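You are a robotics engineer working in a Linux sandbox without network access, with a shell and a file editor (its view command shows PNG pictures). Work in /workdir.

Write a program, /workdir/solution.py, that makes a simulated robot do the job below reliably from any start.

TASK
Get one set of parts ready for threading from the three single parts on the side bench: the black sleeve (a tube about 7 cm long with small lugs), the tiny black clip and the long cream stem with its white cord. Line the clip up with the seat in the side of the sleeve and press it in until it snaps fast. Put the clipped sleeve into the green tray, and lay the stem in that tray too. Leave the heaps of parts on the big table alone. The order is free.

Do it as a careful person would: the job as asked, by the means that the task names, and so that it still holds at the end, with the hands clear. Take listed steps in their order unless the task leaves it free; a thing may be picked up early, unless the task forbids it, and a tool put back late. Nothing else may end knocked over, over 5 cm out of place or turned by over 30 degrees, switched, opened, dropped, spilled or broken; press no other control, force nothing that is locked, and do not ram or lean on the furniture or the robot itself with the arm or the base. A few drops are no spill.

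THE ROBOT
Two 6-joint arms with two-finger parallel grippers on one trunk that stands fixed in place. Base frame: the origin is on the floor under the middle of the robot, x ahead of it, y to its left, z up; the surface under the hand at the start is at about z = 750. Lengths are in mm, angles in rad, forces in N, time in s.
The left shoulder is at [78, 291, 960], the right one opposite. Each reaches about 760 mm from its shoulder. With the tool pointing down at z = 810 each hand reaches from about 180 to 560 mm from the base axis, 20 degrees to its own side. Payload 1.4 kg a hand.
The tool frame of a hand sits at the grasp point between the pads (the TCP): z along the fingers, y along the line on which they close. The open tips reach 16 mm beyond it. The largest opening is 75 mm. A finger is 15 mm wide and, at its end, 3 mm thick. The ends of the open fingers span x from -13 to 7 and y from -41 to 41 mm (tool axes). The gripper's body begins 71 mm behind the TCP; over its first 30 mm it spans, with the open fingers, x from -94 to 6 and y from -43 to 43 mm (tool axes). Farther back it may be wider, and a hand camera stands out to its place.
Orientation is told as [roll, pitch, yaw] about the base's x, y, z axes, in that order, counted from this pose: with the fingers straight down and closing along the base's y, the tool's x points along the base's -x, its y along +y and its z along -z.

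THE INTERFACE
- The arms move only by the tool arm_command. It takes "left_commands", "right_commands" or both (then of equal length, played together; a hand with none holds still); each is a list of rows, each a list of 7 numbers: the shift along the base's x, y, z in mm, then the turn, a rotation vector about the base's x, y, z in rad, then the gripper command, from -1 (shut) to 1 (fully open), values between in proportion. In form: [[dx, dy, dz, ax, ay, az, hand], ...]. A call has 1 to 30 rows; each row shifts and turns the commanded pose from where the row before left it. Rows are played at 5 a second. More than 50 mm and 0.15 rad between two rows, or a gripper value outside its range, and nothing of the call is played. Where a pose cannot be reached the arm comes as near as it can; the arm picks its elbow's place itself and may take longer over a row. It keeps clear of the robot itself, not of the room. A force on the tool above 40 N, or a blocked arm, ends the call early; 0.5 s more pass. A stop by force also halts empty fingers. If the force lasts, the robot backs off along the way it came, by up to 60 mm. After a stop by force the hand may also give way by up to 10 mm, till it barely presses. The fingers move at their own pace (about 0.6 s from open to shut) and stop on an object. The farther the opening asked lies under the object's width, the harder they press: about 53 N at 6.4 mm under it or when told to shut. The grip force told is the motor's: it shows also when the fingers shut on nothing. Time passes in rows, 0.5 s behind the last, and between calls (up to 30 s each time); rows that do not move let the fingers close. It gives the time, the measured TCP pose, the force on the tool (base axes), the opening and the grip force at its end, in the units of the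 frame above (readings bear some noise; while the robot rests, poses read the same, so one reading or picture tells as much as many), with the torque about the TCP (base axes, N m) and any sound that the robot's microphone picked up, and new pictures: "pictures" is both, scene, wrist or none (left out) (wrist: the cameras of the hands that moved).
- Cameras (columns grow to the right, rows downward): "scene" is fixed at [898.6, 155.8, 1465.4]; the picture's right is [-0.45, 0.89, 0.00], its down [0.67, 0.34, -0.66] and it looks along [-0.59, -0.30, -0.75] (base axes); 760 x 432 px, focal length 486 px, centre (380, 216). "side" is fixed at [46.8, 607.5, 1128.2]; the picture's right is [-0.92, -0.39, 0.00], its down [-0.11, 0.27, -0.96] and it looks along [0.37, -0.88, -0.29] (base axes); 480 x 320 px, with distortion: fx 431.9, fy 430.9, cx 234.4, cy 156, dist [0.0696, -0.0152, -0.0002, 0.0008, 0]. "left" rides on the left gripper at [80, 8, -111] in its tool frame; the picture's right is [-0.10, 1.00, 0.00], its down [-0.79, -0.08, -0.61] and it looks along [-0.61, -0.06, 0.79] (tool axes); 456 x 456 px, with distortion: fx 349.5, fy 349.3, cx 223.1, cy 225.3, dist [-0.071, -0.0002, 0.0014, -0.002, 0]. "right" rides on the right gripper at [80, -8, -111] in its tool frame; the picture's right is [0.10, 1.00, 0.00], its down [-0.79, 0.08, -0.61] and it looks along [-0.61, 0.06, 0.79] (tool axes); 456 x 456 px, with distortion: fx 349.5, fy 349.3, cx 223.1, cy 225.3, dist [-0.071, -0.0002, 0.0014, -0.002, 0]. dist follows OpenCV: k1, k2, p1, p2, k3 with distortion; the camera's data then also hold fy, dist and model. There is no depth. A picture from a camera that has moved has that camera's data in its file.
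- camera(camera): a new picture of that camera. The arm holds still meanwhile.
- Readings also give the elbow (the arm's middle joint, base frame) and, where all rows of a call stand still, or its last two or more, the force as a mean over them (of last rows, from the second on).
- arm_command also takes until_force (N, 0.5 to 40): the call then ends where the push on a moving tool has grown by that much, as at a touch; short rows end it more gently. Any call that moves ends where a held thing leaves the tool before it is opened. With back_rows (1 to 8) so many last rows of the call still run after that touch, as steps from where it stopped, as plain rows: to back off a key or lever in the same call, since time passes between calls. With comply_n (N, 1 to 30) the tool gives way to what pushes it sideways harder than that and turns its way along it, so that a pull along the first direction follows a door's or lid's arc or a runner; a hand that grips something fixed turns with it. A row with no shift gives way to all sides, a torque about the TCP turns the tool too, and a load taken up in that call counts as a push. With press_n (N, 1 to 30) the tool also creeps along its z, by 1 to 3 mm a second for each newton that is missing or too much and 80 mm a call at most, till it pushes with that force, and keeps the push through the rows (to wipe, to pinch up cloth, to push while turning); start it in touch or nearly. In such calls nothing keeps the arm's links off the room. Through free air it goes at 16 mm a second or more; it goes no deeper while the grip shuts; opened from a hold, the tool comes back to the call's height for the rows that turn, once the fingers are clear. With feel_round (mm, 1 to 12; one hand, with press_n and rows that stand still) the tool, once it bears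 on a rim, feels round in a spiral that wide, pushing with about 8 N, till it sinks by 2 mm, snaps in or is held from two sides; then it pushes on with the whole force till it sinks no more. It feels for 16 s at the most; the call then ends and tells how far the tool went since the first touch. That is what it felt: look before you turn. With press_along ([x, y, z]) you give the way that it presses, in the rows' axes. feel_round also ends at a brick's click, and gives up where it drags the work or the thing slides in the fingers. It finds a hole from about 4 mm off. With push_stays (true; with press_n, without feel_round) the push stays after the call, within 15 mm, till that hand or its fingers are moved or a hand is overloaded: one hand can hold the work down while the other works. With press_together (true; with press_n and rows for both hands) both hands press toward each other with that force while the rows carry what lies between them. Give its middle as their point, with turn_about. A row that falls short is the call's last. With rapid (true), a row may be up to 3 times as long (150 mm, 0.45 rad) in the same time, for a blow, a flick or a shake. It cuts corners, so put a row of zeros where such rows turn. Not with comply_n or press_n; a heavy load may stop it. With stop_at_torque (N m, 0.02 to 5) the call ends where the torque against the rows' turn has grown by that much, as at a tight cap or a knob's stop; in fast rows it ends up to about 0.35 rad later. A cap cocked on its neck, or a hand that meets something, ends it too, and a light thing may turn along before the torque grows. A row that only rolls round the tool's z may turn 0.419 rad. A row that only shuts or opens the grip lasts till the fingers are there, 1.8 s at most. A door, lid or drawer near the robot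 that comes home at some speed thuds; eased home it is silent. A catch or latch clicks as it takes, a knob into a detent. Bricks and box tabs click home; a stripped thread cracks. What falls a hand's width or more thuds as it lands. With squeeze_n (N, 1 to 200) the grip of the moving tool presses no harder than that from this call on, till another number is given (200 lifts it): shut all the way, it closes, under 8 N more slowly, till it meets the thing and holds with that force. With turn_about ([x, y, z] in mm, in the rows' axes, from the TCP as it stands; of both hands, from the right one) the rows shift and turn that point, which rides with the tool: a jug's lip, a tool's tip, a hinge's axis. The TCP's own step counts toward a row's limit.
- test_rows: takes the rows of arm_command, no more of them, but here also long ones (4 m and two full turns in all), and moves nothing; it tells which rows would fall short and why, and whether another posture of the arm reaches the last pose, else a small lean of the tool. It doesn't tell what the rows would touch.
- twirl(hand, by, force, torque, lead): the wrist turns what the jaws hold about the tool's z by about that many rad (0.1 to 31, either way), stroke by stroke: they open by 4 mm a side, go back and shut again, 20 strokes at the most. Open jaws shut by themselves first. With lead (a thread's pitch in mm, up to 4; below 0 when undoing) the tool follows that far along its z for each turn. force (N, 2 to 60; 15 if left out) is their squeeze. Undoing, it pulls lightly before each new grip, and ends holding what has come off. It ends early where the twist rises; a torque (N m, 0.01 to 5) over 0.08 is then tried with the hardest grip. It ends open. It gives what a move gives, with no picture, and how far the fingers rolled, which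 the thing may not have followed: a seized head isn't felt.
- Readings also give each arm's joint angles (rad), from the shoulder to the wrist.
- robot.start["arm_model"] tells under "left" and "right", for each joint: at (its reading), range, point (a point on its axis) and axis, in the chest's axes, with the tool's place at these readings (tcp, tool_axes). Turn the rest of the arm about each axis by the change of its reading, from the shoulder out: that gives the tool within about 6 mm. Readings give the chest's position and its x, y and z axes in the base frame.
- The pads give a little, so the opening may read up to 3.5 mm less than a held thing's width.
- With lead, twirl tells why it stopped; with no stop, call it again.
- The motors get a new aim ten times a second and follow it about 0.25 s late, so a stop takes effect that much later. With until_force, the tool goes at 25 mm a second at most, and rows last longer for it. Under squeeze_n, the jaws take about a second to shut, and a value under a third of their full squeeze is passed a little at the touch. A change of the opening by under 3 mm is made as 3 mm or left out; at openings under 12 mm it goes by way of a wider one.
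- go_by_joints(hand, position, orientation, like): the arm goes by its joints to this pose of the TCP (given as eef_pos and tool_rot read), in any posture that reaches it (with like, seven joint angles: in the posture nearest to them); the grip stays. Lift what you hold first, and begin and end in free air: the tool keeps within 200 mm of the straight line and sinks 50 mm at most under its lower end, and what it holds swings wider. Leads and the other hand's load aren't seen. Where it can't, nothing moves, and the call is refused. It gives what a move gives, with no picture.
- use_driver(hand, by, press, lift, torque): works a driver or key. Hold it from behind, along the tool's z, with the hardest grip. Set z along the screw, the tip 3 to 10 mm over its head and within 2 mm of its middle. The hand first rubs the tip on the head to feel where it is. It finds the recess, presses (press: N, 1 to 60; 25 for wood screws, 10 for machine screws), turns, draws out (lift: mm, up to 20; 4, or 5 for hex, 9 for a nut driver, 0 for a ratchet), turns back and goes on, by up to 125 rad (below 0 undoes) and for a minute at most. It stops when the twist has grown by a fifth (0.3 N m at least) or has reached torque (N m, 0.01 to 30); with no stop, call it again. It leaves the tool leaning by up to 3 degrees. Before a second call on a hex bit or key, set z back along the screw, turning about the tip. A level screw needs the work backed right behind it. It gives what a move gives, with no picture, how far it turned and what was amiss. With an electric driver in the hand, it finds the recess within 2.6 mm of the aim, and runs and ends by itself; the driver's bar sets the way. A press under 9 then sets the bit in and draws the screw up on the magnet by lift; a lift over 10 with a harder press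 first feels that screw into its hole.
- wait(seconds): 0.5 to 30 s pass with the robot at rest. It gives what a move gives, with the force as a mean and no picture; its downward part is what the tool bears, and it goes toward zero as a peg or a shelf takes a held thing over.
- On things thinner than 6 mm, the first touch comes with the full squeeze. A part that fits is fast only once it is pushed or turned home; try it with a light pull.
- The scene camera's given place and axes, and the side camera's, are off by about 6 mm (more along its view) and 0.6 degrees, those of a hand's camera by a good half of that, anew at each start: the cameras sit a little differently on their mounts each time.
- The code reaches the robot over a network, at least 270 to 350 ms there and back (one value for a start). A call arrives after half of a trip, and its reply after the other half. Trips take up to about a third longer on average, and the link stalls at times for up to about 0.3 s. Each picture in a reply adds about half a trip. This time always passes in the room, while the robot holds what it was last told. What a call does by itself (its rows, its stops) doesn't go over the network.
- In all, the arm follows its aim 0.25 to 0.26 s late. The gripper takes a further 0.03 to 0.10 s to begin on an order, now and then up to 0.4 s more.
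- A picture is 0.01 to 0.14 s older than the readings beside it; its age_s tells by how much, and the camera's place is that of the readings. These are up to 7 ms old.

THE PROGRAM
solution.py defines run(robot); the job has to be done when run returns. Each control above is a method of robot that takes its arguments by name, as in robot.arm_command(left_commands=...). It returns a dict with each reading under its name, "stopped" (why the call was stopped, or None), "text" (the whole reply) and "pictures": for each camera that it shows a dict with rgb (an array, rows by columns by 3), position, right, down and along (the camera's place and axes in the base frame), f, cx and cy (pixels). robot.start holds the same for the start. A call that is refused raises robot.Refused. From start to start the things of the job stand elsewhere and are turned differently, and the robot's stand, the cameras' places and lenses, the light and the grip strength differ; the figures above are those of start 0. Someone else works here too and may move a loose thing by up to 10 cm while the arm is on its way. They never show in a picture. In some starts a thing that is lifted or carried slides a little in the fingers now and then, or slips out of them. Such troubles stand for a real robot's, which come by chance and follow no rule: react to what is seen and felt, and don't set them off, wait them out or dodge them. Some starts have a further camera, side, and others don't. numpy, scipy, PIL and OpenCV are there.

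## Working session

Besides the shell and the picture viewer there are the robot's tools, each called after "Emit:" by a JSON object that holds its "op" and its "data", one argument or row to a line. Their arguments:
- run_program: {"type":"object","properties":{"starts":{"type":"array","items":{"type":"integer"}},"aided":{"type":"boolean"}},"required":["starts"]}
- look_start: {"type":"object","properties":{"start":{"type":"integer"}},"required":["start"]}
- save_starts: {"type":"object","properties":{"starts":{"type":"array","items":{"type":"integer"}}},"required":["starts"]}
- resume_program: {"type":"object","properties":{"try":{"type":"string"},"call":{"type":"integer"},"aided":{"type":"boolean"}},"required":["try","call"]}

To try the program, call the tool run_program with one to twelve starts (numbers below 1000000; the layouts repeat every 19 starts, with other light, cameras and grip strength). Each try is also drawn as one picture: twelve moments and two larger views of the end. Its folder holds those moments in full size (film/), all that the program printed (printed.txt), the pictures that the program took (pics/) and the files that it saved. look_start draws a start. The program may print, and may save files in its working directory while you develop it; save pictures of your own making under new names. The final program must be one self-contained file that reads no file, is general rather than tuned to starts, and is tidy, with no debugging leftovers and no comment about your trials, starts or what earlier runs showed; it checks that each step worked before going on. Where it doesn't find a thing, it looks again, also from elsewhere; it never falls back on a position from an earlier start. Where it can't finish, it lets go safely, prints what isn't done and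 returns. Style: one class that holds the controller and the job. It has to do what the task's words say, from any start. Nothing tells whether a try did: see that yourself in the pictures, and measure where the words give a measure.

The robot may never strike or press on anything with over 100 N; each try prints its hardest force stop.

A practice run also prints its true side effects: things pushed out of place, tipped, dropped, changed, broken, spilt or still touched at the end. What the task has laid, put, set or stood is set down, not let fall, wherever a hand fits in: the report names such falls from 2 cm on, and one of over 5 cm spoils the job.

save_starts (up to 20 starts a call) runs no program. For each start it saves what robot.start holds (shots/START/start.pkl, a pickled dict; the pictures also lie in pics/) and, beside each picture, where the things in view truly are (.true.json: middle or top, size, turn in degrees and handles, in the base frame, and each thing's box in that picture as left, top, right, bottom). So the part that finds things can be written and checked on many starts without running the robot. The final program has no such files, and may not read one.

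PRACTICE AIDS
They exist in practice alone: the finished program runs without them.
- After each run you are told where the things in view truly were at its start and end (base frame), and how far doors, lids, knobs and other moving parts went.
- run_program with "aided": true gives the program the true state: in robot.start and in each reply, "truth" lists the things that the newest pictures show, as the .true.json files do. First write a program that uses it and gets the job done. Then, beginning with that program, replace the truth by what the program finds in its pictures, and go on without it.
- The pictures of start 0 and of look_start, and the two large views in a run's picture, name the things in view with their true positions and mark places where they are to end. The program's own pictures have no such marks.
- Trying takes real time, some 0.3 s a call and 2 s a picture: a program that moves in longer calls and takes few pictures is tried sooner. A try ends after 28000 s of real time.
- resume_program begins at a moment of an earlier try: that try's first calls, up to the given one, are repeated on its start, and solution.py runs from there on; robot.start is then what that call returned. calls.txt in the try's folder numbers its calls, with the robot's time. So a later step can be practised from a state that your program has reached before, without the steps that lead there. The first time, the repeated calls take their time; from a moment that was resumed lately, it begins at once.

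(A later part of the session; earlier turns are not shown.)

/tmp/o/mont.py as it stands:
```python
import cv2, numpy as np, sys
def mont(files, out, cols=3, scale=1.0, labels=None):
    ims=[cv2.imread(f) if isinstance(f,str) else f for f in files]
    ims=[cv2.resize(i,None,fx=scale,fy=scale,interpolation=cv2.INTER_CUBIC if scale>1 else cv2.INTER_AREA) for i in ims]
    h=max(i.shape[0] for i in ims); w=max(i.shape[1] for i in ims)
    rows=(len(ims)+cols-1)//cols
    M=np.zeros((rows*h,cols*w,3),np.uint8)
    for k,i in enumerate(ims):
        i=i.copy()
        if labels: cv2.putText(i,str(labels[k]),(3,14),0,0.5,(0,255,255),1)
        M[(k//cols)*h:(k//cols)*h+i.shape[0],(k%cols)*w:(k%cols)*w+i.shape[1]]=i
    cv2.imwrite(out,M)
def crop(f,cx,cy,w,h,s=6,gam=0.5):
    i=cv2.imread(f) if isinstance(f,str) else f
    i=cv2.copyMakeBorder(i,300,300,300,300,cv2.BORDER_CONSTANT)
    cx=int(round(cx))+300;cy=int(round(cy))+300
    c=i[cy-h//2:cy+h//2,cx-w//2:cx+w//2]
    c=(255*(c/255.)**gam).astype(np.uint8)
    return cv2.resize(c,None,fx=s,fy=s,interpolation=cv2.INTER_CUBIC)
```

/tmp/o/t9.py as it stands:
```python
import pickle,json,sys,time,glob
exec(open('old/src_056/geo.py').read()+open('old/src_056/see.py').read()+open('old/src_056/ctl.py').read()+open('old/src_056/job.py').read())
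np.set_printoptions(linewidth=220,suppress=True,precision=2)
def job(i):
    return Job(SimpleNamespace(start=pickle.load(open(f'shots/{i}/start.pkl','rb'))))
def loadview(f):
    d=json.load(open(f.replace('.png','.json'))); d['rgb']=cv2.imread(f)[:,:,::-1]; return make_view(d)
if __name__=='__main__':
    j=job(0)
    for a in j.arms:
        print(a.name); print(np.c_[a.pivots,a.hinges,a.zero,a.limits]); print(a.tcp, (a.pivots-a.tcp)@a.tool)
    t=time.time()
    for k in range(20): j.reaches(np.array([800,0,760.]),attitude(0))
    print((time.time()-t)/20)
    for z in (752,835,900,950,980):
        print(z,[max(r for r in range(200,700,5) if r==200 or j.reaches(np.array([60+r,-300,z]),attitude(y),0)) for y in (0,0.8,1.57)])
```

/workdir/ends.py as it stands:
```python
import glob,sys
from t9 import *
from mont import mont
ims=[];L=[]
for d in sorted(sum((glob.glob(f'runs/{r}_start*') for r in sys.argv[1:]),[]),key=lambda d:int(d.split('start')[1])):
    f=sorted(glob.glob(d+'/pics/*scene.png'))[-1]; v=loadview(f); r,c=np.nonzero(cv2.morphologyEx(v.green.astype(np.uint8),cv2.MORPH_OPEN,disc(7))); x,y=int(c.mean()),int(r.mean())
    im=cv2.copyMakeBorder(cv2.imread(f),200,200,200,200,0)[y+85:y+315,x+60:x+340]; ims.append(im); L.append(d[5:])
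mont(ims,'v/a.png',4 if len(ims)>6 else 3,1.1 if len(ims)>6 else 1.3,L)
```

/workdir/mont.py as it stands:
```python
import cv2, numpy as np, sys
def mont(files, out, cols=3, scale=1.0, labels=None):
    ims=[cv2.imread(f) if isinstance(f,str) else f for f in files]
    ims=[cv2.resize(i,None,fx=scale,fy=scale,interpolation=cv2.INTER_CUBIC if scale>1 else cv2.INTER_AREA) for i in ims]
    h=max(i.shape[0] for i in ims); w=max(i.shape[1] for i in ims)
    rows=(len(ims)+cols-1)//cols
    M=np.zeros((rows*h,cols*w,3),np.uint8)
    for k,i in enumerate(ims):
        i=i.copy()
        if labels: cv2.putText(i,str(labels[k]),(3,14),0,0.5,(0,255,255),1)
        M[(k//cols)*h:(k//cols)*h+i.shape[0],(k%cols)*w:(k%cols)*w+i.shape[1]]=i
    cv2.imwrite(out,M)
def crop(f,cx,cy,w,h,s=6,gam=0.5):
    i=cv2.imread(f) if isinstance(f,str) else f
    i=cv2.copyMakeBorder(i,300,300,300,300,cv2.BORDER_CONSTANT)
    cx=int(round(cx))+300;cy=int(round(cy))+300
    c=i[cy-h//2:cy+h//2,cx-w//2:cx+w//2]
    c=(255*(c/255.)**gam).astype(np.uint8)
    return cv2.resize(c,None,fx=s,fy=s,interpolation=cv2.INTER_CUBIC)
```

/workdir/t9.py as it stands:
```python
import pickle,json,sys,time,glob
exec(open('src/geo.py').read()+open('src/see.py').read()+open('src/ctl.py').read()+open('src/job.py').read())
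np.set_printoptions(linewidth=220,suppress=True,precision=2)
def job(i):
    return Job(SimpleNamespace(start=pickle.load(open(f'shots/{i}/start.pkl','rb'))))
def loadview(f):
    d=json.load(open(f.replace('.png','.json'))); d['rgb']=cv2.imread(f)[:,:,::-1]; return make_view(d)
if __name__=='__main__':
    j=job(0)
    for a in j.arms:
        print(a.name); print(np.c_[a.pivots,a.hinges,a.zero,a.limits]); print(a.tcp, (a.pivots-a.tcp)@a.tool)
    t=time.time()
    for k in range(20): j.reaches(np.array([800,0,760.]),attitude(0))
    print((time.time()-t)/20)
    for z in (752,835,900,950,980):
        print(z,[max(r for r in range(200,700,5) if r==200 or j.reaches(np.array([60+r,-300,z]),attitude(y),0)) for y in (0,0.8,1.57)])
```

Emit:
{"op": "run_program", "data": {
  "starts": [1000,1001,1002,1003,1004,1005,1006,1007,1008,1009,1010,1011]
}}

```text
start 1000: the program ran to its end; ended at 314 s after 212 calls; force stops 0; side effects: none; picture: runs/084_start1000/film.png
truly, at the start (base frame, mm): spare black sleeve middle [420.0, 150.0, 758.0], turned 7.0 degrees; green tray middle [575.0, -73.0, 776.0], turned 2.0 degrees; spare stem middle [439.0, 26.0, 754.0], turned 10.0 degrees; stem's tied cord middle [339.0, -91.0, 752.0]; loose clip middle [330.0, 170.0, 752.0], turned 180.0 degrees
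truly, at the end (base frame, mm): spare black sleeve middle [624.0, -5.0, 762.0], turned -90.0 degrees; green tray middle [578.0, -80.0, 772.0], turned 1.0 degrees; spare stem middle [560.0, -83.0, 759.0], turned 91.0 degrees
truly, parts that move: white tip turns from 0 (shut) to 90 (open) degrees: -1.2 at the start, -81.9 to -1.2 on the way, -1.2 at the end
Done.

start 1001: the program ran to its end; ended at 365 s after 242 calls; force stops 0; side effects: none; picture: runs/084_start1001/film.png
truly, at the start (base frame, mm): spare black sleeve middle [384.0, 51.0, 758.0], turned -85.0 degrees; green tray middle [525.0, -173.0, 776.0], turned 2.0 degrees; spare stem middle [389.0, -74.0, 754.0], turned 10.0 degrees; stem's tied cord middle [289.0, -191.0, 752.0]; loose clip middle [280.0, 70.0, 752.0], turned 180.0 degrees
truly, at the end (base frame, mm): spare black sleeve middle [576.0, -109.0, 762.0], turned -88.0 degrees; green tray middle [524.0, -185.0, 772.0], turned 1.0 degrees; spare stem middle [490.0, -179.0, 759.0], turned 90.0 degrees; stem's tied cord middle [534.0, -266.0, 756.0]; white tip middle [491.0, -64.0, 757.0], turned to -1.2 degrees (shut 0.0, open 90.0); loose clip middle [576.0, -111.0, 771.0], turned 93.0 degrees
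truly, parts that move: white tip turns from 0 (shut) to 90 (open) degrees: -1.2 at the start, -81.2 to -1.2 on the way, -1.2 at the end
Done.

start 1002: the program ran to its end; ended at 323 s after 218 calls; force stops 0; side effects: none; picture: runs/084_start1002/film.png
truly, at the start (base frame, mm): spare black sleeve middle [332.0, 80.0, 758.0], turned -102.0 degrees; green tray middle [525.0, -173.0, 776.0], turned 2.0 degrees; spare stem middle [389.0, -74.0, 754.0], turned 10.0 degrees; loose clip middle [280.0, 70.0, 752.0], turned 180.0 degrees; stem's tied cord middle [289.0, -191.0, 752.0]
truly, at the end (base frame, mm): spare black sleeve middle [549.0, -183.0, 762.0], turned -85.0 degrees; green tray middle [520.0, -229.0, 772.0], turned 2.0 degrees; spare stem middle [484.0, -238.0, 759.0], turned 91.0 degrees; white tip middle [481.0, -124.0, 757.0], turned to -1.2 degrees (shut 0.0, open 90.0); stem's tied cord middle [530.0, -318.0, 756.0]; loose clip middle [549.0, -185.0, 771.0], turned 93.0 degrees
truly, parts that move: white tip turns from 0 (shut) to 90 (open) degrees: -0.9 at the start, -77.5 to -0.3 on the way, -1.2 at the end
Setback: the tray has been moved.
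Done.

start 1003: the program ran to its end; ended at 349 s after 221 calls; force stops 0; side effects: none; picture: runs/084_start1003/film.png
truly, at the start (base frame, mm): spare black sleeve middle [439.0, 100.0, 758.0], turned 50.0 degrees; green tray middle [525.0, -123.0, 776.0], turned 2.0 degrees; spare stem middle [389.0, -24.0, 754.0], turned 10.0 degrees; stem's tied cord middle [289.0, -141.0, 752.0]
truly, at the end (base frame, mm): spare black sleeve middle [550.0, -69.0, 762.0], turned 94.0 degrees; green tray middle [527.0, -133.0, 772.0], turned 1.0 degrees; spare stem middle [498.0, -137.0, 759.0], turned 92.0 degrees; stem's tied cord middle [546.0, -222.0, 756.0]; white tip middle [493.0, -22.0, 757.0], turned to -1.2 degrees (shut 0.0, open 90.0)
truly, parts that move: white tip turns from 0 (shut) to 90 (open) degrees: -1.2 at the start, -83 to 0.6 on the way, -1.2 at the end
Done.

start 1004: the program ran to its end; ended at 304 s after 194 calls; force stops 0; side effects: none; picture: runs/084_start1004/film.png
truly, at the start (base frame, mm): spare black sleeve middle [365.0, 0.0, 758.0], turned -71.0 degrees; green tray middle [623.0, 125.0, 776.0], turned 92.0 degrees; spare stem middle [524.0, -11.0, 754.0], turned 100.0 degrees; loose clip middle [380.0, -120.0, 752.0], turned -90.0 degrees; stem's tied cord middle [641.0, -111.0, 752.0]
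truly, at the end (base frame, mm): spare black sleeve middle [545.0, 111.0, 762.0], turned 1.0 degrees; green tray middle [628.0, 132.0, 772.0], turned 91.0 degrees; spare stem middle [647.0, 170.0, 759.0], turned -174.0 degrees; white tip middle [533.0, 157.0, 757.0], turned to -1.2 degrees (shut 0.0, open 90.0); loose clip middle [547.0, 111.0, 771.0], turned 3.0 degrees
truly, parts that move: white tip turns from 0 (shut) to 90 (open) degrees: -1.2 at the start, -74.6 to -1.2 on the way, -1.2 at the end
Done.

start 1005: the program ran to its end; ended at 319 s after 206 calls; force stops 0; side effects: none; picture: runs/084_start1005/film.png
truly, at the start (base frame, mm): spare black sleeve middle [316.0, -96.0, 758.0], turned 17.0 degrees; green tray middle [623.0, 125.0, 776.0], turned 92.0 degrees; spare stem middle [524.0, -11.0, 754.0], turned 100.0 degrees; loose clip middle [380.0, -120.0, 752.0], turned -90.0 degrees; stem's tied cord middle [641.0, -111.0, 752.0]
truly, at the end (base frame, mm): spare black sleeve middle [549.0, 102.0, 762.0], turned 2.0 degrees; green tray middle [629.0, 128.0, 772.0], turned 92.0 degrees; spare stem middle [622.0, 161.0, 758.0], turned -170.0 degrees; white tip middle [509.0, 141.0, 757.0], turned to 1.6 degrees (shut 0.0, open 90.0); loose clip middle [551.0, 102.0, 771.0], turned -178.0 degrees
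truly, parts that move: white tip turns from 0 (shut) to 90 (open) degrees: -1.2 at the start, -69.9 to 2.6 on the way, 1.6 at the end
Done.

start 1006: the program ran to its end; ended at 327 s after 215 calls; force stops 0; side effects: none; picture: runs/084_start1006/film.png
truly, at the start (base frame, mm): spare black sleeve middle [427.0, 92.0, 758.0], turned -139.0 degrees; green tray middle [525.0, -173.0, 776.0], turned 2.0 degrees; spare stem middle [389.0, -74.0, 754.0], turned 10.0 degrees; stem's tied cord middle [289.0, -191.0, 752.0]
truly, at the end (base frame, mm): spare black sleeve middle [550.0, -124.0, 762.0], turned -86.0 degrees; green tray middle [518.0, -176.0, 772.0], turned 1.0 degrees; spare stem middle [488.0, -174.0, 759.0], turned 89.0 degrees; stem's tied cord middle [534.0, -263.0, 756.0]; loose clip middle [550.0, -126.0, 771.0], turned -85.0 degrees
truly, parts that move: white tip turns from 0 (shut) to 90 (open) degrees: -1.2 at the start, -75.7 to -1.2 on the way, -1.2 at the end
Done.

start 1007: the program ran to its end; ended at 309 s after 208 calls; force stops 0; side effects: none; picture: runs/084_start1007/film.png
truly, at the start (base frame, mm): spare black sleeve middle [294.0, -32.0, 758.0], turned -39.0 degrees; green tray middle [575.0, -173.0, 776.0], turned 2.0 degrees; spare stem middle [439.0, -74.0, 754.0], turned 10.0 degrees; loose clip middle [330.0, 70.0, 752.0], turned 180.0 degrees; stem's tied cord middle [339.0, -191.0, 752.0]
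truly, at the end (base frame, mm): spare black sleeve middle [599.0, -148.0, 762.0], turned 93.0 degrees; green tray middle [572.0, -172.0, 772.0], turned 2.0 degrees; spare stem middle [540.0, -183.0, 759.0], turned 91.0 degrees; stem's tied cord middle [585.0, -273.0, 756.0]; white tip middle [537.0, -68.0, 757.0], turned to -1.2 degrees (shut 0.0, open 90.0)
truly, parts that move: white tip turns from 0 (shut) to 90 (open) degrees: -1.2 at the start, -86.2 to -1.2 on the way, -1.2 at the end
Done.

start 1008: the program ran to its end; ended at 351 s after 231 calls; force stops 0; side effects: none; picture: runs/084_start1008/film.png
truly, at the start (base frame, mm): spare black sleeve middle [269.0, 5.0, 758.0], turned 11.0 degrees; green tray middle [525.0, -173.0, 776.0], turned 2.0 degrees; spare stem middle [389.0, -74.0, 754.0], turned 10.0 degrees; loose clip middle [280.0, 70.0, 752.0], turned 180.0 degrees; stem's tied cord middle [289.0, -191.0, 752.0]; steel scoop middle [800.0, -400.0, 771.0], turned 0.0 degrees
truly, at the end (base frame, mm): spare black sleeve middle [569.0, -108.0, 762.0], turned 92.0 degrees; green tray middle [522.0, -178.0, 772.0], turned 0.0 degrees; spare stem middle [493.0, -159.0, 759.0], turned 88.0 degrees; stem's tied cord middle [535.0, -248.0, 755.0]; white tip middle [496.0, -45.0, 757.0], turned to -1.2 degrees (shut 0.0, open 90.0); loose clip middle [569.0, -106.0, 771.0], turned -88.0 degrees
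truly, parts that move: white tip turns from 0 (shut) to 90 (open) degrees: -1.2 at the start, -78.8 to -1.2 on the way, -1.2 at the end
Done.

start 1009: the program ran to its end; ended at 305 s after 203 calls; force stops 0; side effects: none; picture: runs/084_start1009/film.png
truly, at the start (base frame, mm): spare black sleeve middle [418.0, 144.0, 758.0], turned -70.0 degrees; green tray middle [525.0, -123.0, 776.0], turned 2.0 degrees; spare stem middle [389.0, -24.0, 754.0], turned 10.0 degrees; stem's tied cord middle [289.0, -141.0, 752.0]
truly, at the end (base frame, mm): spare black sleeve middle [551.0, -59.0, 762.0], turned -90.0 degrees; green tray middle [522.0, -128.0, 772.0], turned 1.0 degrees; spare stem middle [492.0, -133.0, 759.0], turned 89.0 degrees; stem's tied cord middle [534.0, -248.0, 756.0]
truly, parts that move: white tip turns from 0 (shut) to 90 (open) degrees: -1.2 at the start, -86 to -1.2 on the way, -1.2 at the end
Done.

start 1010: the program ran to its end; ended at 339 s after 212 calls; force stops 0; side effects: none; picture: runs/084_start1010/film.png
truly, at the start (base frame, mm): spare black sleeve middle [334.0, 154.0, 758.0], turned 30.0 degrees; green tray middle [525.0, -123.0, 776.0], turned 2.0 degrees; spare stem middle [389.0, -24.0, 754.0], turned 10.0 degrees; stem's tied cord middle [289.0, -141.0, 752.0]
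truly, at the end (base frame, mm): spare black sleeve middle [544.0, -35.0, 762.0], turned -88.0 degrees; green tray middle [529.0, -114.0, 772.0], turned 1.0 degrees; spare stem middle [502.0, -141.0, 759.0], turned 90.0 degrees; stem's tied cord middle [547.0, -221.0, 756.0]; white tip middle [501.0, -27.0, 757.0], turned to -1.2 degrees (shut 0.0, open 90.0)
truly, parts that move: white tip turns from 0 (shut) to 90 (open) degrees: -1.2 at the start, -90 to -1.2 on the way, -1.2 at the end
Done.

start 1011: the program ran to its end; ended at 276 s after 179 calls; force stops 0; side effects: none; picture: runs/084_start1011/film.png
truly, at the start (base frame, mm): spare black sleeve middle [432.0, 133.0, 758.0], turned 14.0 degrees; green tray middle [575.0, -123.0, 776.0], turned 2.0 degrees; spare stem middle [439.0, -24.0, 754.0], turned 10.0 degrees; stem's tied cord middle [339.0, -141.0, 752.0]; loose clip middle [330.0, 120.0, 752.0], turned 180.0 degrees
truly, at the end (base frame, mm): spare black sleeve middle [590.0, -143.0, 762.0], turned 97.0 degrees; green tray middle [560.0, -218.0, 772.0], turned 2.0 degrees; spare stem middle [535.0, -225.0, 769.0], turned 92.0 degrees; stem's tied cord middle [585.0, -307.0, 755.0]
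truly, parts that move: white tip turns from 0 (shut) to 90 (open) degrees: -1.2 at the start, -84.9 to -1.2 on the way, -83.7 at the end
Setback: the tray has been moved.
Done.
```

```bash
cd /workdir && ls runs/084_start1011 runs/084_start1011/film && ls runs/084_start1011/pics | tail -30 && python3 ends.py 084
```

```text
runs/084_start1011:
calls.txt
film
film.png
pics
printed.txt
solution.py

runs/084_start1011/film:
00_0s.png
01_16s.png
02_25s.png
03_48s.png
04_65s.png
05_86s.png
06_100s.png
07_129s.png
08_164s.png
09_207s.png
10_243s.png
11_276s.png
134_left.json
134_left.png
137_left.json
137_left.png
141_left.json
141_left.png
144_left.json
144_left.png
152_left.json
152_left.png
156_left.json
156_left.png
159_left.json
159_left.png
168_scene.json
168_scene.png
169_scene.json
169_scene.png
172_right.json
172_right.png
179_right.json
179_right.png
191_scene.json
191_scene.png
192_right.json
192_right.png
205_right.json
205_right.png
208_scene.json
208_scene.png
```

View /workdir/runs/084_start1011/film.png

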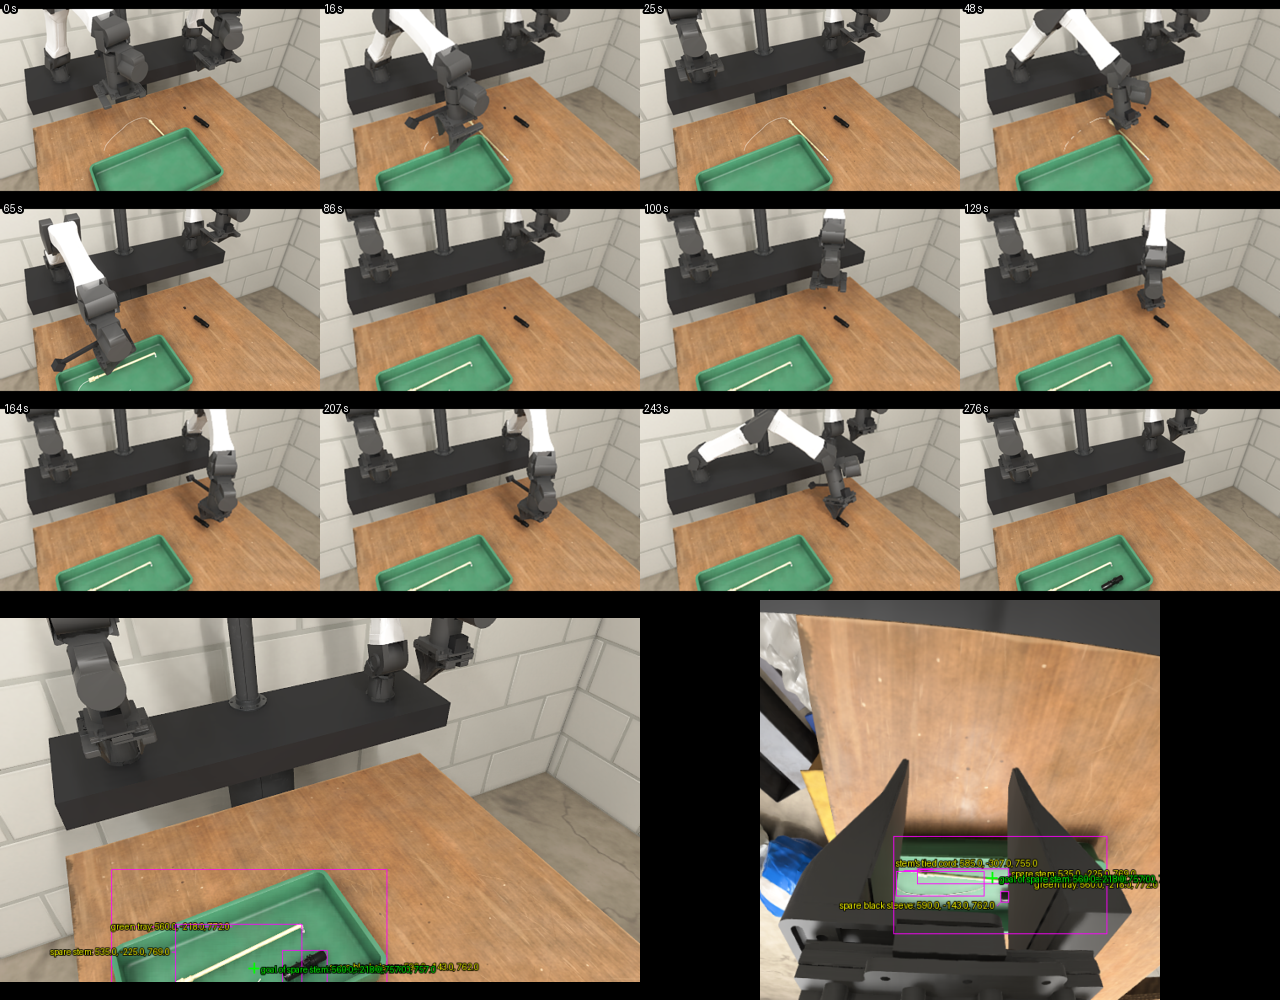

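View /workdir/v/a.png

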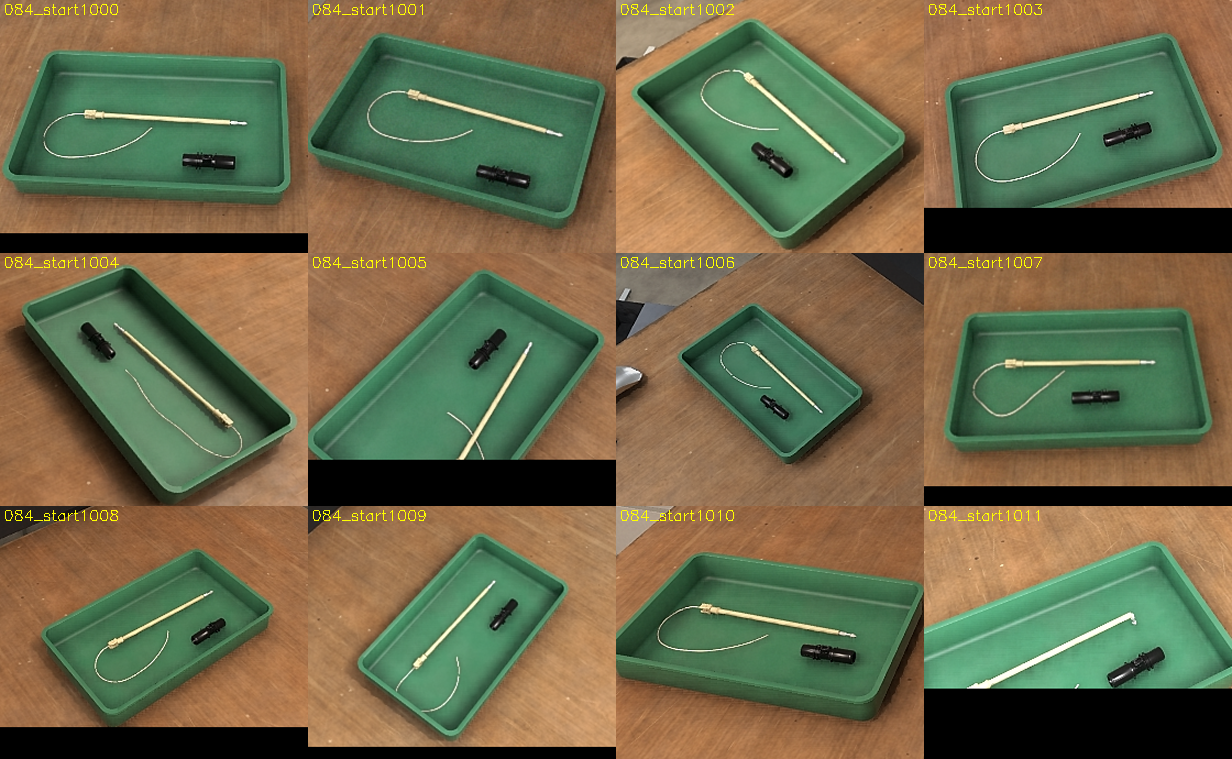

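```bash
cd /workdir && cat src/job.py
```

```text
    def log(self, *a, **k):
        pass

    def outlooks(self):
        """Pictures of the bench: first the scene camera's, then the hands' from above."""
        self.for_each_arm(self.park)
        yield self.overview()
        for arm in self.arms:
            self.arm, inward = arm, -np.sign(arm.pivots[0][1])
            for swing in (1.0, 0.5, 0.0):
                tip = np.r_[arm.pivots[0][:2], PARK_HEIGHT] + 340 * heading(inward * swing)
                self.travel(tip, attitude(inward * swing), tolerance=None)
                self.set_gap(FULL_GAP)
                yield self.look()
            self.park()

    def distance(self, pose):
        """How far a thing lies from the nearer shoulder, seen from above."""
        return min(np.linalg.norm(pose[:2] - arm.pivots[0][:2]) for arm in self.arms)

    def search(self, name, find):
        """The first pose that find gives within reach, but for sightings that proved wrong before."""
        self.views = []
        for number, view in enumerate(self.outlooks()):
            self.views.append(view)
            poses = [pose for pose in find(view) if self.distance(pose) < RANGES[name] and pose[0] > TRUNK_FRONT]
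            for pose in poses[:2]:
                self.sightings[name] = Sighting(name, number, *np.round(pose[:2] / 20))
                if self.sightings[name] not in self.mistakes:
                    self.log("search", name, number, pose)
                    return pose
            if name in tray_contents(view) and self.sightings.get(name) not in self.mistakes:
                self.stowed.add(name)
                raise Setback(f"the {name} already lies in the tray")
        self.mistakes.clear()
        raise Setback(f"the {name} is nowhere to be seen")

    @contextlib.contextmanager
    def verifying(self, name):
        """Go after the last sighting of a thing; it counts as a mistake unless that works out."""
        self.mistakes.add(self.sightings[name])
        yield
        self.mistakes.remove(self.sightings[name])

    def search_part(self, name):
        return self.search(name, lambda view: find_black_parts(view)[name])

    def recognise(self, view, name, expected, trust=0.1):
        """The pose of the sleeve or the clip in a hand's picture; trust favours the expected way round."""
        def merit(fit):
            return fit[1] * (1 + trust * np.cos(fit[0][5] - expected[5]) - 0.2 * abs(fit[0][3]))

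        guesses = sorted(find_black_parts(view)[name], key=lambda pose: np.linalg.norm(pose[:2] - expected[:2]))
        for guess in guesses[:3] + [expected]:
            pose, share = max(fit_any_way(view, name, guess), key=merit)
            self.log("recognise", name, pose=pose, score=share / FIT_TO_KNOW[name], view=view)
            if share > FIT_TO_KNOW[name] and np.linalg.norm(pose[:2] - expected[:2]) < 150:
                return pose
        raise Setback(f"the {name} is not where it seemed to be")

    def track(self, view, name, pose):
        """Fit a thing anew that was seen close by a moment ago."""
        near, wide = (fit_part(view, name, pose, reach) for reach in (8, 16))
        pose, share = wide if wide[1] > 1.1 * near[1] else near
        self.log("track", name, pose=pose, score=share / FIT_TO_FOLLOW[name], view=view)
        if share < FIT_TO_FOLLOW[name]:
            raise Setback(f"the {name} has gone from its place")
        return pose

    def hover(self, place, axes):
        """With open fingers, get a picture of a place from above; the hand is measured on the way."""
        above = np.r_[place[:2], CRUISE] + 8 * axes[:, 0]
        for _ in range(12):
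            if not self.reaches(above, axes, 20):
                above -= 10 * heading(self.bearing(above))
        self.travel(above, axes)
        self.set_gap(FULL_GAP)
        if self.arm.measured_at is None or np.linalg.norm(above - self.arm.measured_at) > 160:
            self.measure_hand()
        return self.look()

    def locate(self, name, guess):
        """Go and look where the sleeve or the clip is thought to lie; gives its pose as the hand sees it."""
        axes = self.grip_for(guess)[1]
        if axes is None or name == "clip":
            axes = attitude(self.bearing(guess[:3]))
        with self.verifying(name):
            return self.recognise(self.hover(guess, axes), name, guess, trust=0)

    # ------------------------------------------------------------ choosing poses

    def strain(self, tip, axes):
        """A cost for how far the arm has to stretch and twist to take a pose."""
        twist = abs(wrap(np.arctan2(-axes[1, 0], -axes[0, 0]) - self.bearing(tip)))
        stretched = np.linalg.norm(tip + axes @ (WRIST - TIP) - self.arm.pivots[1])
        return max(stretched, 300) + 4 * max(stretched - 470, 0) + 30 * twist + 2000 * max(twist - 1.8, 0)

    def grip_for(self, pose):
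        """The cost and the axes of the arm's best upright pose along the sleeve or the clip."""
        tip, options = pose[:3], []
        for axes in (attitude(pose[5]), attitude(pose[5] + np.pi)):
            if self.reaches(tip, axes) and self.reaches(tip + 35 * UP, axes):
                clear = clears_trunk(tip, axes, 6 + self.arm.caution) and clears_tray(tip, axes, self.tray)
                options.append((self.strain(tip, axes) + CRAMPED * (not clear), axes))
        return min(options, key=lambda option: option[0], default=(np.inf, None))

    def feasible(self, options, tray):
        """Of (cost, grip, pose) options those that the arm can take, the cheapest first and with its strain added.

        The hand has to stay off the walls of the tray, if its pose is given.
        """
        rated = [(cost, self.strain(*in_hand(at, grip)), grip, at) for cost, grip, at in options]
        for cost, strain, grip, at in sorted(rated, key=lambda option: option[0] + option[1]):
            tip, axes = in_hand(at, grip)
            if (strain < CRAMPED and clears_trunk(tip, axes, 12 + self.arm.caution)
                    and (tray is None or clears_tray(tip, axes, tray))
                    and self.reaches(tip + HEADROOM * UP, axes, 5) and self.reaches(tip, axes)):
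                yield Plan(cost + strain, grip, at)

    def plan_carry(self, pose, grips, rests, tray=None):
        """The arm's best way to take a thing to one of the rests."""
        plans = []
        for cost, grip, _ in itertools.islice(self.feasible([(cost, grip, pose) for cost, grip in grips], tray), 40):
            plans += itertools.islice(self.feasible([(cost + more, grip, rest) for more, rest in rests], tray), 1)
        return min(plans, key=lambda plan: plan.cost, default=Plan(np.inf, None, None))

    def best_rest(self, grip, rests):
        """The best of the rests for the thing that the hand holds with this grip."""
        for plan in self.feasible([(cost, grip, rest) for cost, rest in rests], self.tray):
            return plan.rest
        raise Setback("there is no place for the load within reach")

    def choose_arm(self, name, cost):
        """Take the arm for which the cost is least, and park the other. A thing that none reaches is doubted."""
        costs = self.for_each_arm(cost)
        best = int(np.argmin(costs))
        if np.isinf(costs[best]):
            self.mistakes.add(self.sightings[name])
            self.set_caution(-5)
            raise Setback(f"neither arm can reach the {name}")
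        self.arm = self.arms[1 - best]
        self.park()
        self.arm = self.arms[best]

    def set_caution(self, caution):
        for arm in self.arms:
            arm.caution = caution

    def along(self, pose):
        """Upright axes along a thing, turned as little as possible from the present ones."""
        yaw = yaw_and_lean(self.pose()[1])[0]
        return attitude(yaw + wrap(pose[5] - yaw, np.pi))

    # ------------------------------------------------------------ taking and setting down

    def holds(self):
        return self.arm.grip == -1 and self.reading("finger_gap") > 1.8

    def clasp(self, name, least, most):
        """Shut the fingers and check that they hold something of the right width."""
        self.arm.load, self.arm.taken_at = name, self.pose()
        self.set_gap(0)
        self.log("clasp", name, self.reading("finger_gap"), self.arm.taken_at[0])
        if not least < self.reading("finger_gap") < most:
            raise Setback(f"the fingers missed the {name}")

    def take_from_table(self, name, least, most):
        """Feel for the table and clasp what lies there; gives by how much the hand reads too high."""
        self.touch_down(TABLE)
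        self.clasp(name, least, most)
        return self.arm.taken_at[0][2] - TABLE

    def set_down(self, tip, axes, gap):
        """Lower what the hand holds till it rests, let go and lift the hand clear."""
        self.descend(tip, axes)
        if not self.holds():
            raise Setback("the fingers have lost their load")
        self.touch_down(tip[2])
        self.release(tip, axes, gap)

    def release(self, tip, axes, gap):
        self.set_gap(gap)
        self.rise(25)
        self.move(np.r_[tip[:2], CRUISE - 20], axes)

    def let_go(self):
        """After a setback: put back what the hand holds, or else just open it, and lift it clear."""
        def put_back():
            tip, axes = self.arm.taken_at
            self.travel(tip + 18 * UP, axes, tip[2] + 25 if self.arm.load in ("tray", "clip") else CRUISE)
            self.set_down(tip, axes, 30)

        def put_down():
            self.touch_down(min(self.pose()[0][2], TABLE + 30))

        def withdraw():
            self.set_gap(max(self.reading("finger_gap"), 30))
            self.move(self.pose()[0] + 45 * UP)

        for step in (put_back, put_down, withdraw):
            if step is withdraw or self.holds():
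                with contextlib.suppress(Setback, self.robot.Refused):
                    step()

    # ------------------------------------------------------------ tray and stem

    def tray_has_moved(self):
        """Look whether the tray has left its place; if so, it is followed to the new one."""
        view = self.overview()
        if tray_is_at(view, self.tray):
            return False
        seen = refit_tray(view, self.tray, 108)
        if seen is None:
            raise Setback("the tray has gone from its place")
        self.log("tray moved", seen - self.tray)
        self.tray = np.r_[seen[:2], TABLE, seen[3:]]
        return True

    def carry_tray(self, goals, sake):
        """For the sake of the named thing, take the tray by its wall to the best of the goals.

        Once filled it is slid, so that nothing jumps.
        """
        self.choose_arm(sake, lambda: self.plan_carry(self.tray, TRAY_GRIPS, goals).cost)
        _, grip, goal = self.plan_carry(self.tray, TRAY_GRIPS, goals)
        view = self.hover(*in_hand(self.tray, grip))
        if self.tray_has_moved():
            raise Setback("the tray has been moved")
        seen = refit_tray(view, self.tray, 36)
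        if seen is None:
            raise Setback("the hand does not see the tray's wall")
        self.log("tray", grip, seen - self.tray, goal - self.tray)
        seen[2] = TABLE
        tip, axes = in_hand(seen, grip)
        self.set_gap(45)
        self.move(tip + 35 * UP, axes, step=12, tolerance=4)
        self.move(tip, axes, step=10, tolerance=4)
        self.clasp("tray", 1.8, 9)
        if self.tray_home is None:
            self.tray_home = self.tray
        end, end_axes = in_hand(seen + goal - self.tray, grip)
        if self.stowed:
            self.move(end + 3 * UP, end_axes, step=10, tolerance=6)
            self.touch_down(end[2])
            self.release(end, end_axes, 45)
        else:
            self.move(tip + 22 * UP, axes, step=6, tolerance=5)
            self.move(end + 22 * UP, end_axes, step=10)
            self.set_down(end, end_axes, 45)

    def places_aside(self, stem):
        """Places with their costs where the tray frees the stem and can take it, with bare wood on the way."""
        floor = np.array(list(itertools.product(range(-175, 176, 5), range(-105, 106, 5), [0])), float)
        taken, places = survey(self.views, clutter, UNSEEN), []
        for shift in itertools.product(range(-180, 181, 20), repeat=2):
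            goal = self.tray + np.r_[shift, 0, 0, 0, 0]
            if box_distance(stretch(stem, 0, STEM_LENGTH), goal, TRAY_HALF).min() > 30:
                points = np.vstack(placed([floor], goal) + placed([floor], (self.tray + goal) / 2))
                points = points[box_distance(points, self.tray, TRAY_HALF) > 12]
                cost = 3 * np.hypot(*shift) + 2.5 * taken(points).sum() + 8 * max(self.distance(goal) - 520, 0)
                places.append((cost, goal))
        return [(cost + self.stem_cost(stem, goal) / 4, goal)
                for cost, goal in sorted(places, key=lambda place: place[0])[:6]]

    def plan_stem(self, stem, tray):
        return self.plan_carry(stem, STEM_GRIPS, stem_rests(tray), tray)

    def stem_cost(self, stem, tray):
        return min(self.for_each_arm(lambda: self.plan_stem(stem, tray).cost))

    def stow_stem(self):
        """Lay the stem in the tray; if the tray stands on it or too far off, that is moved first."""
        stem = self.search("stem", find_stems)
        if (box_distance(stretch(stem, -20, STEM_LENGTH), self.tray, TRAY_HALF).min() < 12
                or self.distance(self.tray) > EASY_REACH or np.isinf(self.stem_cost(stem, self.tray))):
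            return self.carry_tray(self.places_aside(stem), "stem")
        self.choose_arm("stem", lambda: self.plan_stem(stem, self.tray).cost)
        axes = attitude(stem[5] + self.plan_stem(stem, self.tray).grip[4])
        with self.verifying("stem"):
            stems = find_stems(self.hover(max(stretch(stem, 15, 200), key=lambda point: point @ axes[:, 0]), axes))
            self.log("stem", *stems)
            if not stems:
                raise Setback("the stem is not where it seemed to be")
        stem = stems[0] if np.cos(stems[0][5] - stem[5]) > 0 else end_for_end(stems[0])
        grip = self.plan_stem(stem, self.tray).grip
        if grip is None:
            raise OutOfReach("the stem is out of reach")
        self.log("stem plan", grip)
        self.straddle_stem(stem, grip)
        too_high = self.take_from_table("stem", 3.5, 13)
        self.rise(25)
        for height in (60, 190):
            self.move(*self.leaned(raised(stem, height), grip), step=20)
        for tries_left in (3, 2, 1, 0):
            if self.lay_stem(raised(self.best_rest(grip, stem_rests(self.tray)), too_high), grip, tries_left):
                return self.confirm_stowed("stem")
        raise Setback("the tray does not stay in its place")

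    def straddle_stem(self, stem, grip):
        """Bring the open fingers down to both sides of the shaft, as the hand sees it from close by."""
        tip, axes = in_hand(stem, grip)
        self.set_gap(34)
        self.travel(tip + 30 * UP, axes, CRUISE - 20)
< truncated lines 305-330 >
...move(*in_hand(raised(place + ahead, 20), grip), step=10)
        if fussy and cord_hangs_out(self.overview(), self.tray):
            self.log("cord out")
            self.move(*in_hand(low, grip), step=12)
            return False
        self.stem_in_tray = local(stretch(rest, -10, STEM_LENGTH + 10), self.tray)
        self.set_down(*in_hand(place, grip), 26)
        return True

    def place_by_walls(self, rest, grip):
        """With a thing held over its rest, set that right by where the hand sees the tray's walls."""
        seen = refit_tray(self.look(), self.tray, 36)
        self.log("walls", None if seen is None else carried(rest, self.tray, seen) - rest)
        places = [] if seen is None else np.linspace(carried(rest, self.tray, seen), rest, 4)
        return next((place for place in places if self.reaches(*in_hand(raised(place, 20), grip), 5)), rest)

    def confirm_stowed(self, name):
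        """Check with the hand's camera that the thing just set down lies in the tray."""
        self.set_gap(50)
        self.stowed |= {name} & tray_contents(self.look())
        self.log("stowed", name, name in self.stowed)

    def return_tray(self):
        self.carry_tray([(40 * short, self.tray_home - (short, 0, 0, 0, 0, 0)) for short in (0, 15)], "tray")

    # ------------------------------------------------------------ clip and sleeve

    def come_over(self, name, pose, travel_height=CRUISE):
        """Bring the fingertips over the sleeve or the clip and along it; gives its pose from there.

        Fingers that hold something keep a little to the side, so that they do not hide it.
        """
        for _ in range(3):
            axes = self.grip_for(pose)[1]
            if axes is None:
                raise OutOfReach(f"the {name} is out of reach")
            above = pose[:3] + 32 * UP - 8 * axes[:, 0]
            aside = (22 if self.holds() else 0) * axes[:, 1]
            tips = sorted((above + aside, above - aside), key=lambda tip: -box_distance(tip, self.tray, TRAY_HALF))
            self.travel(next((tip for tip in tips if self.reaches(tip, axes, 5)), above), axes, travel_height)
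            expected, pose = pose, self.recognise(self.look(), name, pose)
            if np.linalg.norm(pose[:2] - expected[:2]) < 20 and abs(wrap(pose[5] - expected[5], np.pi)) < 0.3:
                return pose
        raise Setback(f"the {name} does not stay in its place")

    def pick_clip(self, clip):
        """Grip the clip a little above its foot; gives how far that stands out of the fingers."""
        clip = self.come_over("clip", clip)
        self.set_gap(20)
        self.move(clip[:3] + 9 * UP, self.along(clip), step=6)
        view = self.look()
        clip = self.track(view, "clip", clip)
        upright = self.along(clip)
        self.stroke(clip[:3] + 5 * UP - self.pose()[0], upright)
        self.arm.lead = self.lead()
        self.touch_down(TABLE)
        table = self.pose()[0][2]
        self.log("table", table)
        clip[:3] = on_plane(view, project(view, clip[:3]), table + CLIP_HEIGHT / 2)[0]
        shift, on_table = (CLIP_FOOT + 0.5) * UP, 0
        for _ in range(14):
            self.stroke(shift, upright)
            clip = self.track(self.look(), "clip", clip)
            tip, axes = self.pose()
            error = tip - np.r_[clip[:2], table + CLIP_FOOT]
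            self.log("pick", error @ axes * (1, 1, -1), np.degrees(turn_between(axes, self.along(clip))))
            if (abs(error @ axes) < (1.8, 2.5, 0.6)).all():
                break
            on_table = on_table + 1 if error[2] < -CLIP_FOOT / 2 else 0
            shift = -0.7 * error + 2 * UP * (on_table > 1)
        else:
            raise Setback("the fingers would not settle at the clip")
        self.ease(0.3)
        self.clasp("clip", 5, 8.5)
        foot = max(self.pose()[0][2] - table, 0)
        self.rise(25)
        return foot

    def clip_in_hand(self, foot):
        """The place of the held clip's foot in the tool's axes, seen in the slit between the fingers."""
        view, (tip, axes), gap = self.look(), self.pose(), self.reading("finger_gap")
        far, near = dark_stretch(view, tip + (foot - CLIP_HEIGHT) * axes[:, 2], axes[:, 0], 14)
        self.log("in hand", far, near, foot, gap)
        if not (5 < gap < 8.5 and 7 < near - far < 16):
            raise Setback("the clip is not rightly in the fingers")
        return np.array([far + 5.2, 0, foot])

    def line_up(self, sleeve, foot, tolerance):
        """Set the clip's foot, at this place in the tool's axes, onto the seat; gives the sleeve's pose."""
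        def error_now():
            tip, axes = self.pose()
            return tip + axes @ foot - sleeve[:3] - axes_of(sleeve) @ SEAT

        shift, height, touching, pushes = 9 * UP - error_now(), 5.5, False, []
        for count in range(16):
            self.stroke(shift, self.along(sleeve))
            pushes.append(self.reading("force")[2])
            if pushes[-1] > np.median(pushes[:3]) + 7:
                break
            view, (tip, axes) = self.look(), self.pose()
            view.hidden.append((CLIP[0] + foot - (0, 0, CLIP_HEIGHT / 2)) @ axes.T + tip)
            sleeve = self.track(view, "sleeve", sleeve)
            error = error_now()
            if touching:
                ray = tip - view.eye
                error = error - ray * (error[2] - 0.4) / ray[2]
            aligned = (abs(error @ axes)[:2] < tolerance).all()
            self.log("seat", touching, error @ turn(sleeve[5] * UP), error_now()[2], np.degrees(turn_between(axes, self.along(sleeve))), self.reading("force")[2], np.sign(-axes[:,0]@heading(sleeve[5])))
            if touching and aligned:
                return sleeve
            if touching:
                shift = -0.6 * error * (1, 1, 0)
                continue
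            self.arm.lead = self.lead()
            shift = (height * UP - error) * (0.7 if count else 1)
            if aligned and abs(error[2] - height) < 2.5:
                shift[2], touching = -1.5 - error[2], True
        raise Setback("the hand would not line up with the seat")

    def press(self):
        """Press straight down, harder and harder, till a snap is heard; then ease off."""
        start, tip, heard = self.arm.aim, self.pose()[0], len(self.sounds)
        for force in range(6, 28, 3):
            jacobian = self.kinematics(self.reading("joint angles")[JOINTS])[2]
            lead = jacobian @ (jacobian.T @ np.r_[-force * UP, 0, 0, 0] / STIFFNESS)
            self.play(self.line(self.arm.aim, led(start, lead), 4))
            way = self.pose()[0] - tip
            self.log("push", force, way, self.reading("force"))
            if len(self.sounds) > heard or np.linalg.norm(way[:2]) > 3 or way[2] < -7:
                break
        self.play(self.line(self.arm.aim, start, 6))
        self.rise(25)

    def clip_is_fast(self):
        """Whether the last thing heard of the clip was that it snapped in, not that it popped out."""
        return re.findall("snap|pop", " ".join(self.sounds))[-1:] == ["snap"]

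    def snap_clip(self):
        """Lay the clip on the seat and press it in. A sleeve that lies cramped or rolled over is moved first."""
        try:
            clip = self.search_part("clip")
        except Setback:
            return self.regain_clip()
        sleeve = self.search_part("sleeve")
        self.choose_arm("clip", lambda: max(min(self.grip_for(sleeve)[0], 3 * CRAMPED), self.grip_for(clip)[0]))
        if np.isfinite(self.grip_for(sleeve)[0]):
            sleeve = self.locate("sleeve", sleeve)
        clip = self.locate("clip", clip)
        if self.grip_for(sleeve)[0] > CRAMPED or abs(sleeve[3]) > LUG_ROLL / 2:
            return self.carry_sleeve(sleeve, self.places_on_table(clip, -sleeve[3] / 2))
        foot = self.pick_clip(clip)
        self.clip_in_hand(foot)
        sleeve = self.come_over("sleeve", sleeve, TABLE + 35)
        sleeve = self.line_up(sleeve, self.clip_in_hand(foot), (1.0, 1.0))
        self.ease(0.75)
        self.clip_was_seated = True
        self.set_gap(25)
        self.rise(12)
        self.log("after", "open")
        self.press_clip(sleeve)

    def press_clip(self, sleeve):
        """Press on the clip that lies on the seat, with the tips of both fingers."""
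        self.set_gap(PRESS_GAP)
        for _ in range(2):
            sleeve = self.line_up(sleeve, np.array([0, 0, CLIP_HEIGHT]), (1.5, 1.0))
            self.press()
            self.log("after", "press")
            if self.clip_is_fast():
                return
        raise Setback("the clip did not snap")

    def regain_clip(self):
        """A clip that is not to be seen lies on the seat from before, or else close against the sleeve."""
        sleeve = self.search_part("sleeve")
        if not self.clip_was_seated:
            return self.carry_sleeve(sleeve, self.places_on_table(sleeve))
        self.choose_arm("sleeve", lambda: self.grip_for(sleeve)[0])
        sleeve = self.come_over("sleeve", self.locate("sleeve", sleeve))
        self.clip_was_seated = False
        self.press_clip(sleeve)

    def places_on_table(self, near, roll=0):
        """Poses for the sleeve on bare wood between the arms, with costs: near a given pose, but not upon it."""
        around, places = box(range(-60, 61, 10), range(-60, 61, 10), (-SLEEVE_RADIUS,)), []
        taken = survey(self.views, lambda view: ~view.wood, 1)
        for spot in box(range(300, 421, 40), range(-200, 201, 40), (TABLE + SLEEVE_RADIUS,)):
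            way = np.linalg.norm(spot[:2] - near[:2])
            if way > 85 and box_distance(spot, self.tray, TRAY_HALF) > ELBOW_ROOM:
                cost = 2000 + 3 * way + abs(spot[1]) + 6000 * taken(spot + around).mean()
                places += [(cost, np.r_[spot, roll, 0, yaw]) for yaw in np.arange(4) * np.pi / 2]
        return places

    def stow_sleeve(self):
        """Put the sleeve on a free spot of the tray's floor, or else nearer to it for the other arm."""
        sleeve, rests = self.search_part("sleeve"), []
        taken = survey(self.views, lambda view: grown(~view.green | thin_and_white(view), 2), 1)
        around = box(range(-40, 41, 5), range(-20, 21, 5), (-SLEEVE_RADIUS,))
        for cost, rest in sleeve_rests(self.tray):
            if self.stem_in_tray is not None:
                stem = placed([self.stem_in_tray], self.tray)[0]
                cost += 40 * max(25 - box_distance(stem, rest, (36, 20)).min(), 0)
            rests.append((cost + 6000 * taken(placed([around], rest)[0]).mean(), rest))
        self.carry_sleeve(sleeve, rests + self.places_on_table(self.tray))
        self.confirm_stowed("sleeve")

    def carry_sleeve(self, sleeve, rests):
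        """Take the sleeve by one end, the thick one if it can, and set it down at the best of the rests."""
        self.choose_arm("sleeve", lambda: self.plan_carry(sleeve, SLEEVE_GRIPS, rests, self.tray).cost)
        sleeve = self.locate("sleeve", sleeve)
        grip = self.plan_carry(sleeve, SLEEVE_GRIPS, rests, self.tray).grip
        if grip is None:
            raise OutOfReach("the sleeve is out of reach")
        self.log("sleeve plan", grip)
        tip, axes = in_hand(sleeve, grip)
        self.set_gap(40)
        self.travel(tip + 35 * UP, axes)
        seen = self.recognise(self.look(), "sleeve", sleeve)
        if np.linalg.norm(seen[:2] - sleeve[:2]) > 25 or abs(wrap(seen[5] - sleeve[5])) > 0.3:
            raise Setback("the sleeve has gone from its place")
        self.descend(*in_hand(seen * (1, 1, 1, 0, 0, 1), grip), tolerance=3)
        too_high = self.take_from_table("sleeve", 11, 24)
        self.rise(25)
        self.lay_sleeve(grip, rests, too_high)

    def lay_sleeve(self, grip, rests, too_high):
        """Set the held sleeve down at the best of the rests, as these lie once the hand has got there."""
        for _ in range(3):
            tray, rest = self.tray, raised(self.best_rest(grip, rests), too_high)
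            tip, axes = in_hand(rest, grip)
            self.travel(tip + 55 * UP, axes, tip[2] + HEADROOM)
            if not self.tray_has_moved():
                place = self.place_by_walls(rest, grip) if box_distance(rest[:3], tray, TRAY_HALF) < 0 else rest
                self.move(*in_hand(raised(place, 55), grip), step=12)
                return self.set_down(*in_hand(place, grip), 32)
            rests = rests_after_shift([(-CRAMPED, raised(rest, -too_high))] + rests, tray, self.tray)
        raise Setback("the tray does not stay in its place")

    # ------------------------------------------------------------ the job

    def find_tray(self):
        """Find the tray anew. As it stands on the table, it also tells how high the scene camera truly is."""
        tray = self.search("tray", find_trays)
        if self.sightings["tray"].outlook == 0:
            self.scene_drop += tray[2] - TABLE
        tray[2] = TABLE
        if self.tray is not None:
            tray[5] = self.tray[5] + wrap(tray[5] - self.tray[5], np.pi)
        if self.tray_home is not None and np.linalg.norm(tray[:2] - self.tray_home[:2]) < 28:
            self.tray_home = None
        self.tray = tray

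    def left_to_do(self):
        """The steps that are not done, in their order, each with what is lacking.

        A tray that was set aside goes back once it holds the stem, or last of all if its place is far off.
        """
        steps = [(self.stow_stem, "stem" in self.stowed, "the stem is not in the tray"),
                 (self.snap_clip, self.clip_is_fast(), "the clip is not fast in the sleeve"),
                 (self.stow_sleeve, "sleeve" in self.stowed, "the sleeve is not in the tray")]
        if self.tray_home is not None:
            place = len(steps) if self.distance(self.tray_home) > EASY_REACH else 1
            steps.insert(place, (self.return_tray, False, "the tray is not back in its place"))
        return {step: lack for step, done, lack in steps if not done}

    def work(self):
        """Take the steps one by one, each from a fresh look at the bench, and tell what is left undone."""
        tries = collections.Counter()
        for _ in range(MOST_ROUNDS):
            try:
                self.find_tray()
                self.log("left", *self.left_to_do().values())
                steps = [step for step in self.left_to_do()
                         if tries[step] < MOST_TRIES and (step != self.stow_sleeve or self.clip_is_fast())]
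                if not steps:
                    break
                tries[steps[0]] += 1
                steps[0]()
                self.set_caution(0)
            except (Setback, self.robot.Refused, *FAILED_FITS) as setback:
                print(f"Setback: {setback}.")
                if isinstance(setback, OutOfReach):
                    self.arm.caution += 15
                self.let_go()
        lacks = self.left_to_do().values()
        print(f"Not done: {'; '.join(lacks)}." if lacks else "Done.")
```

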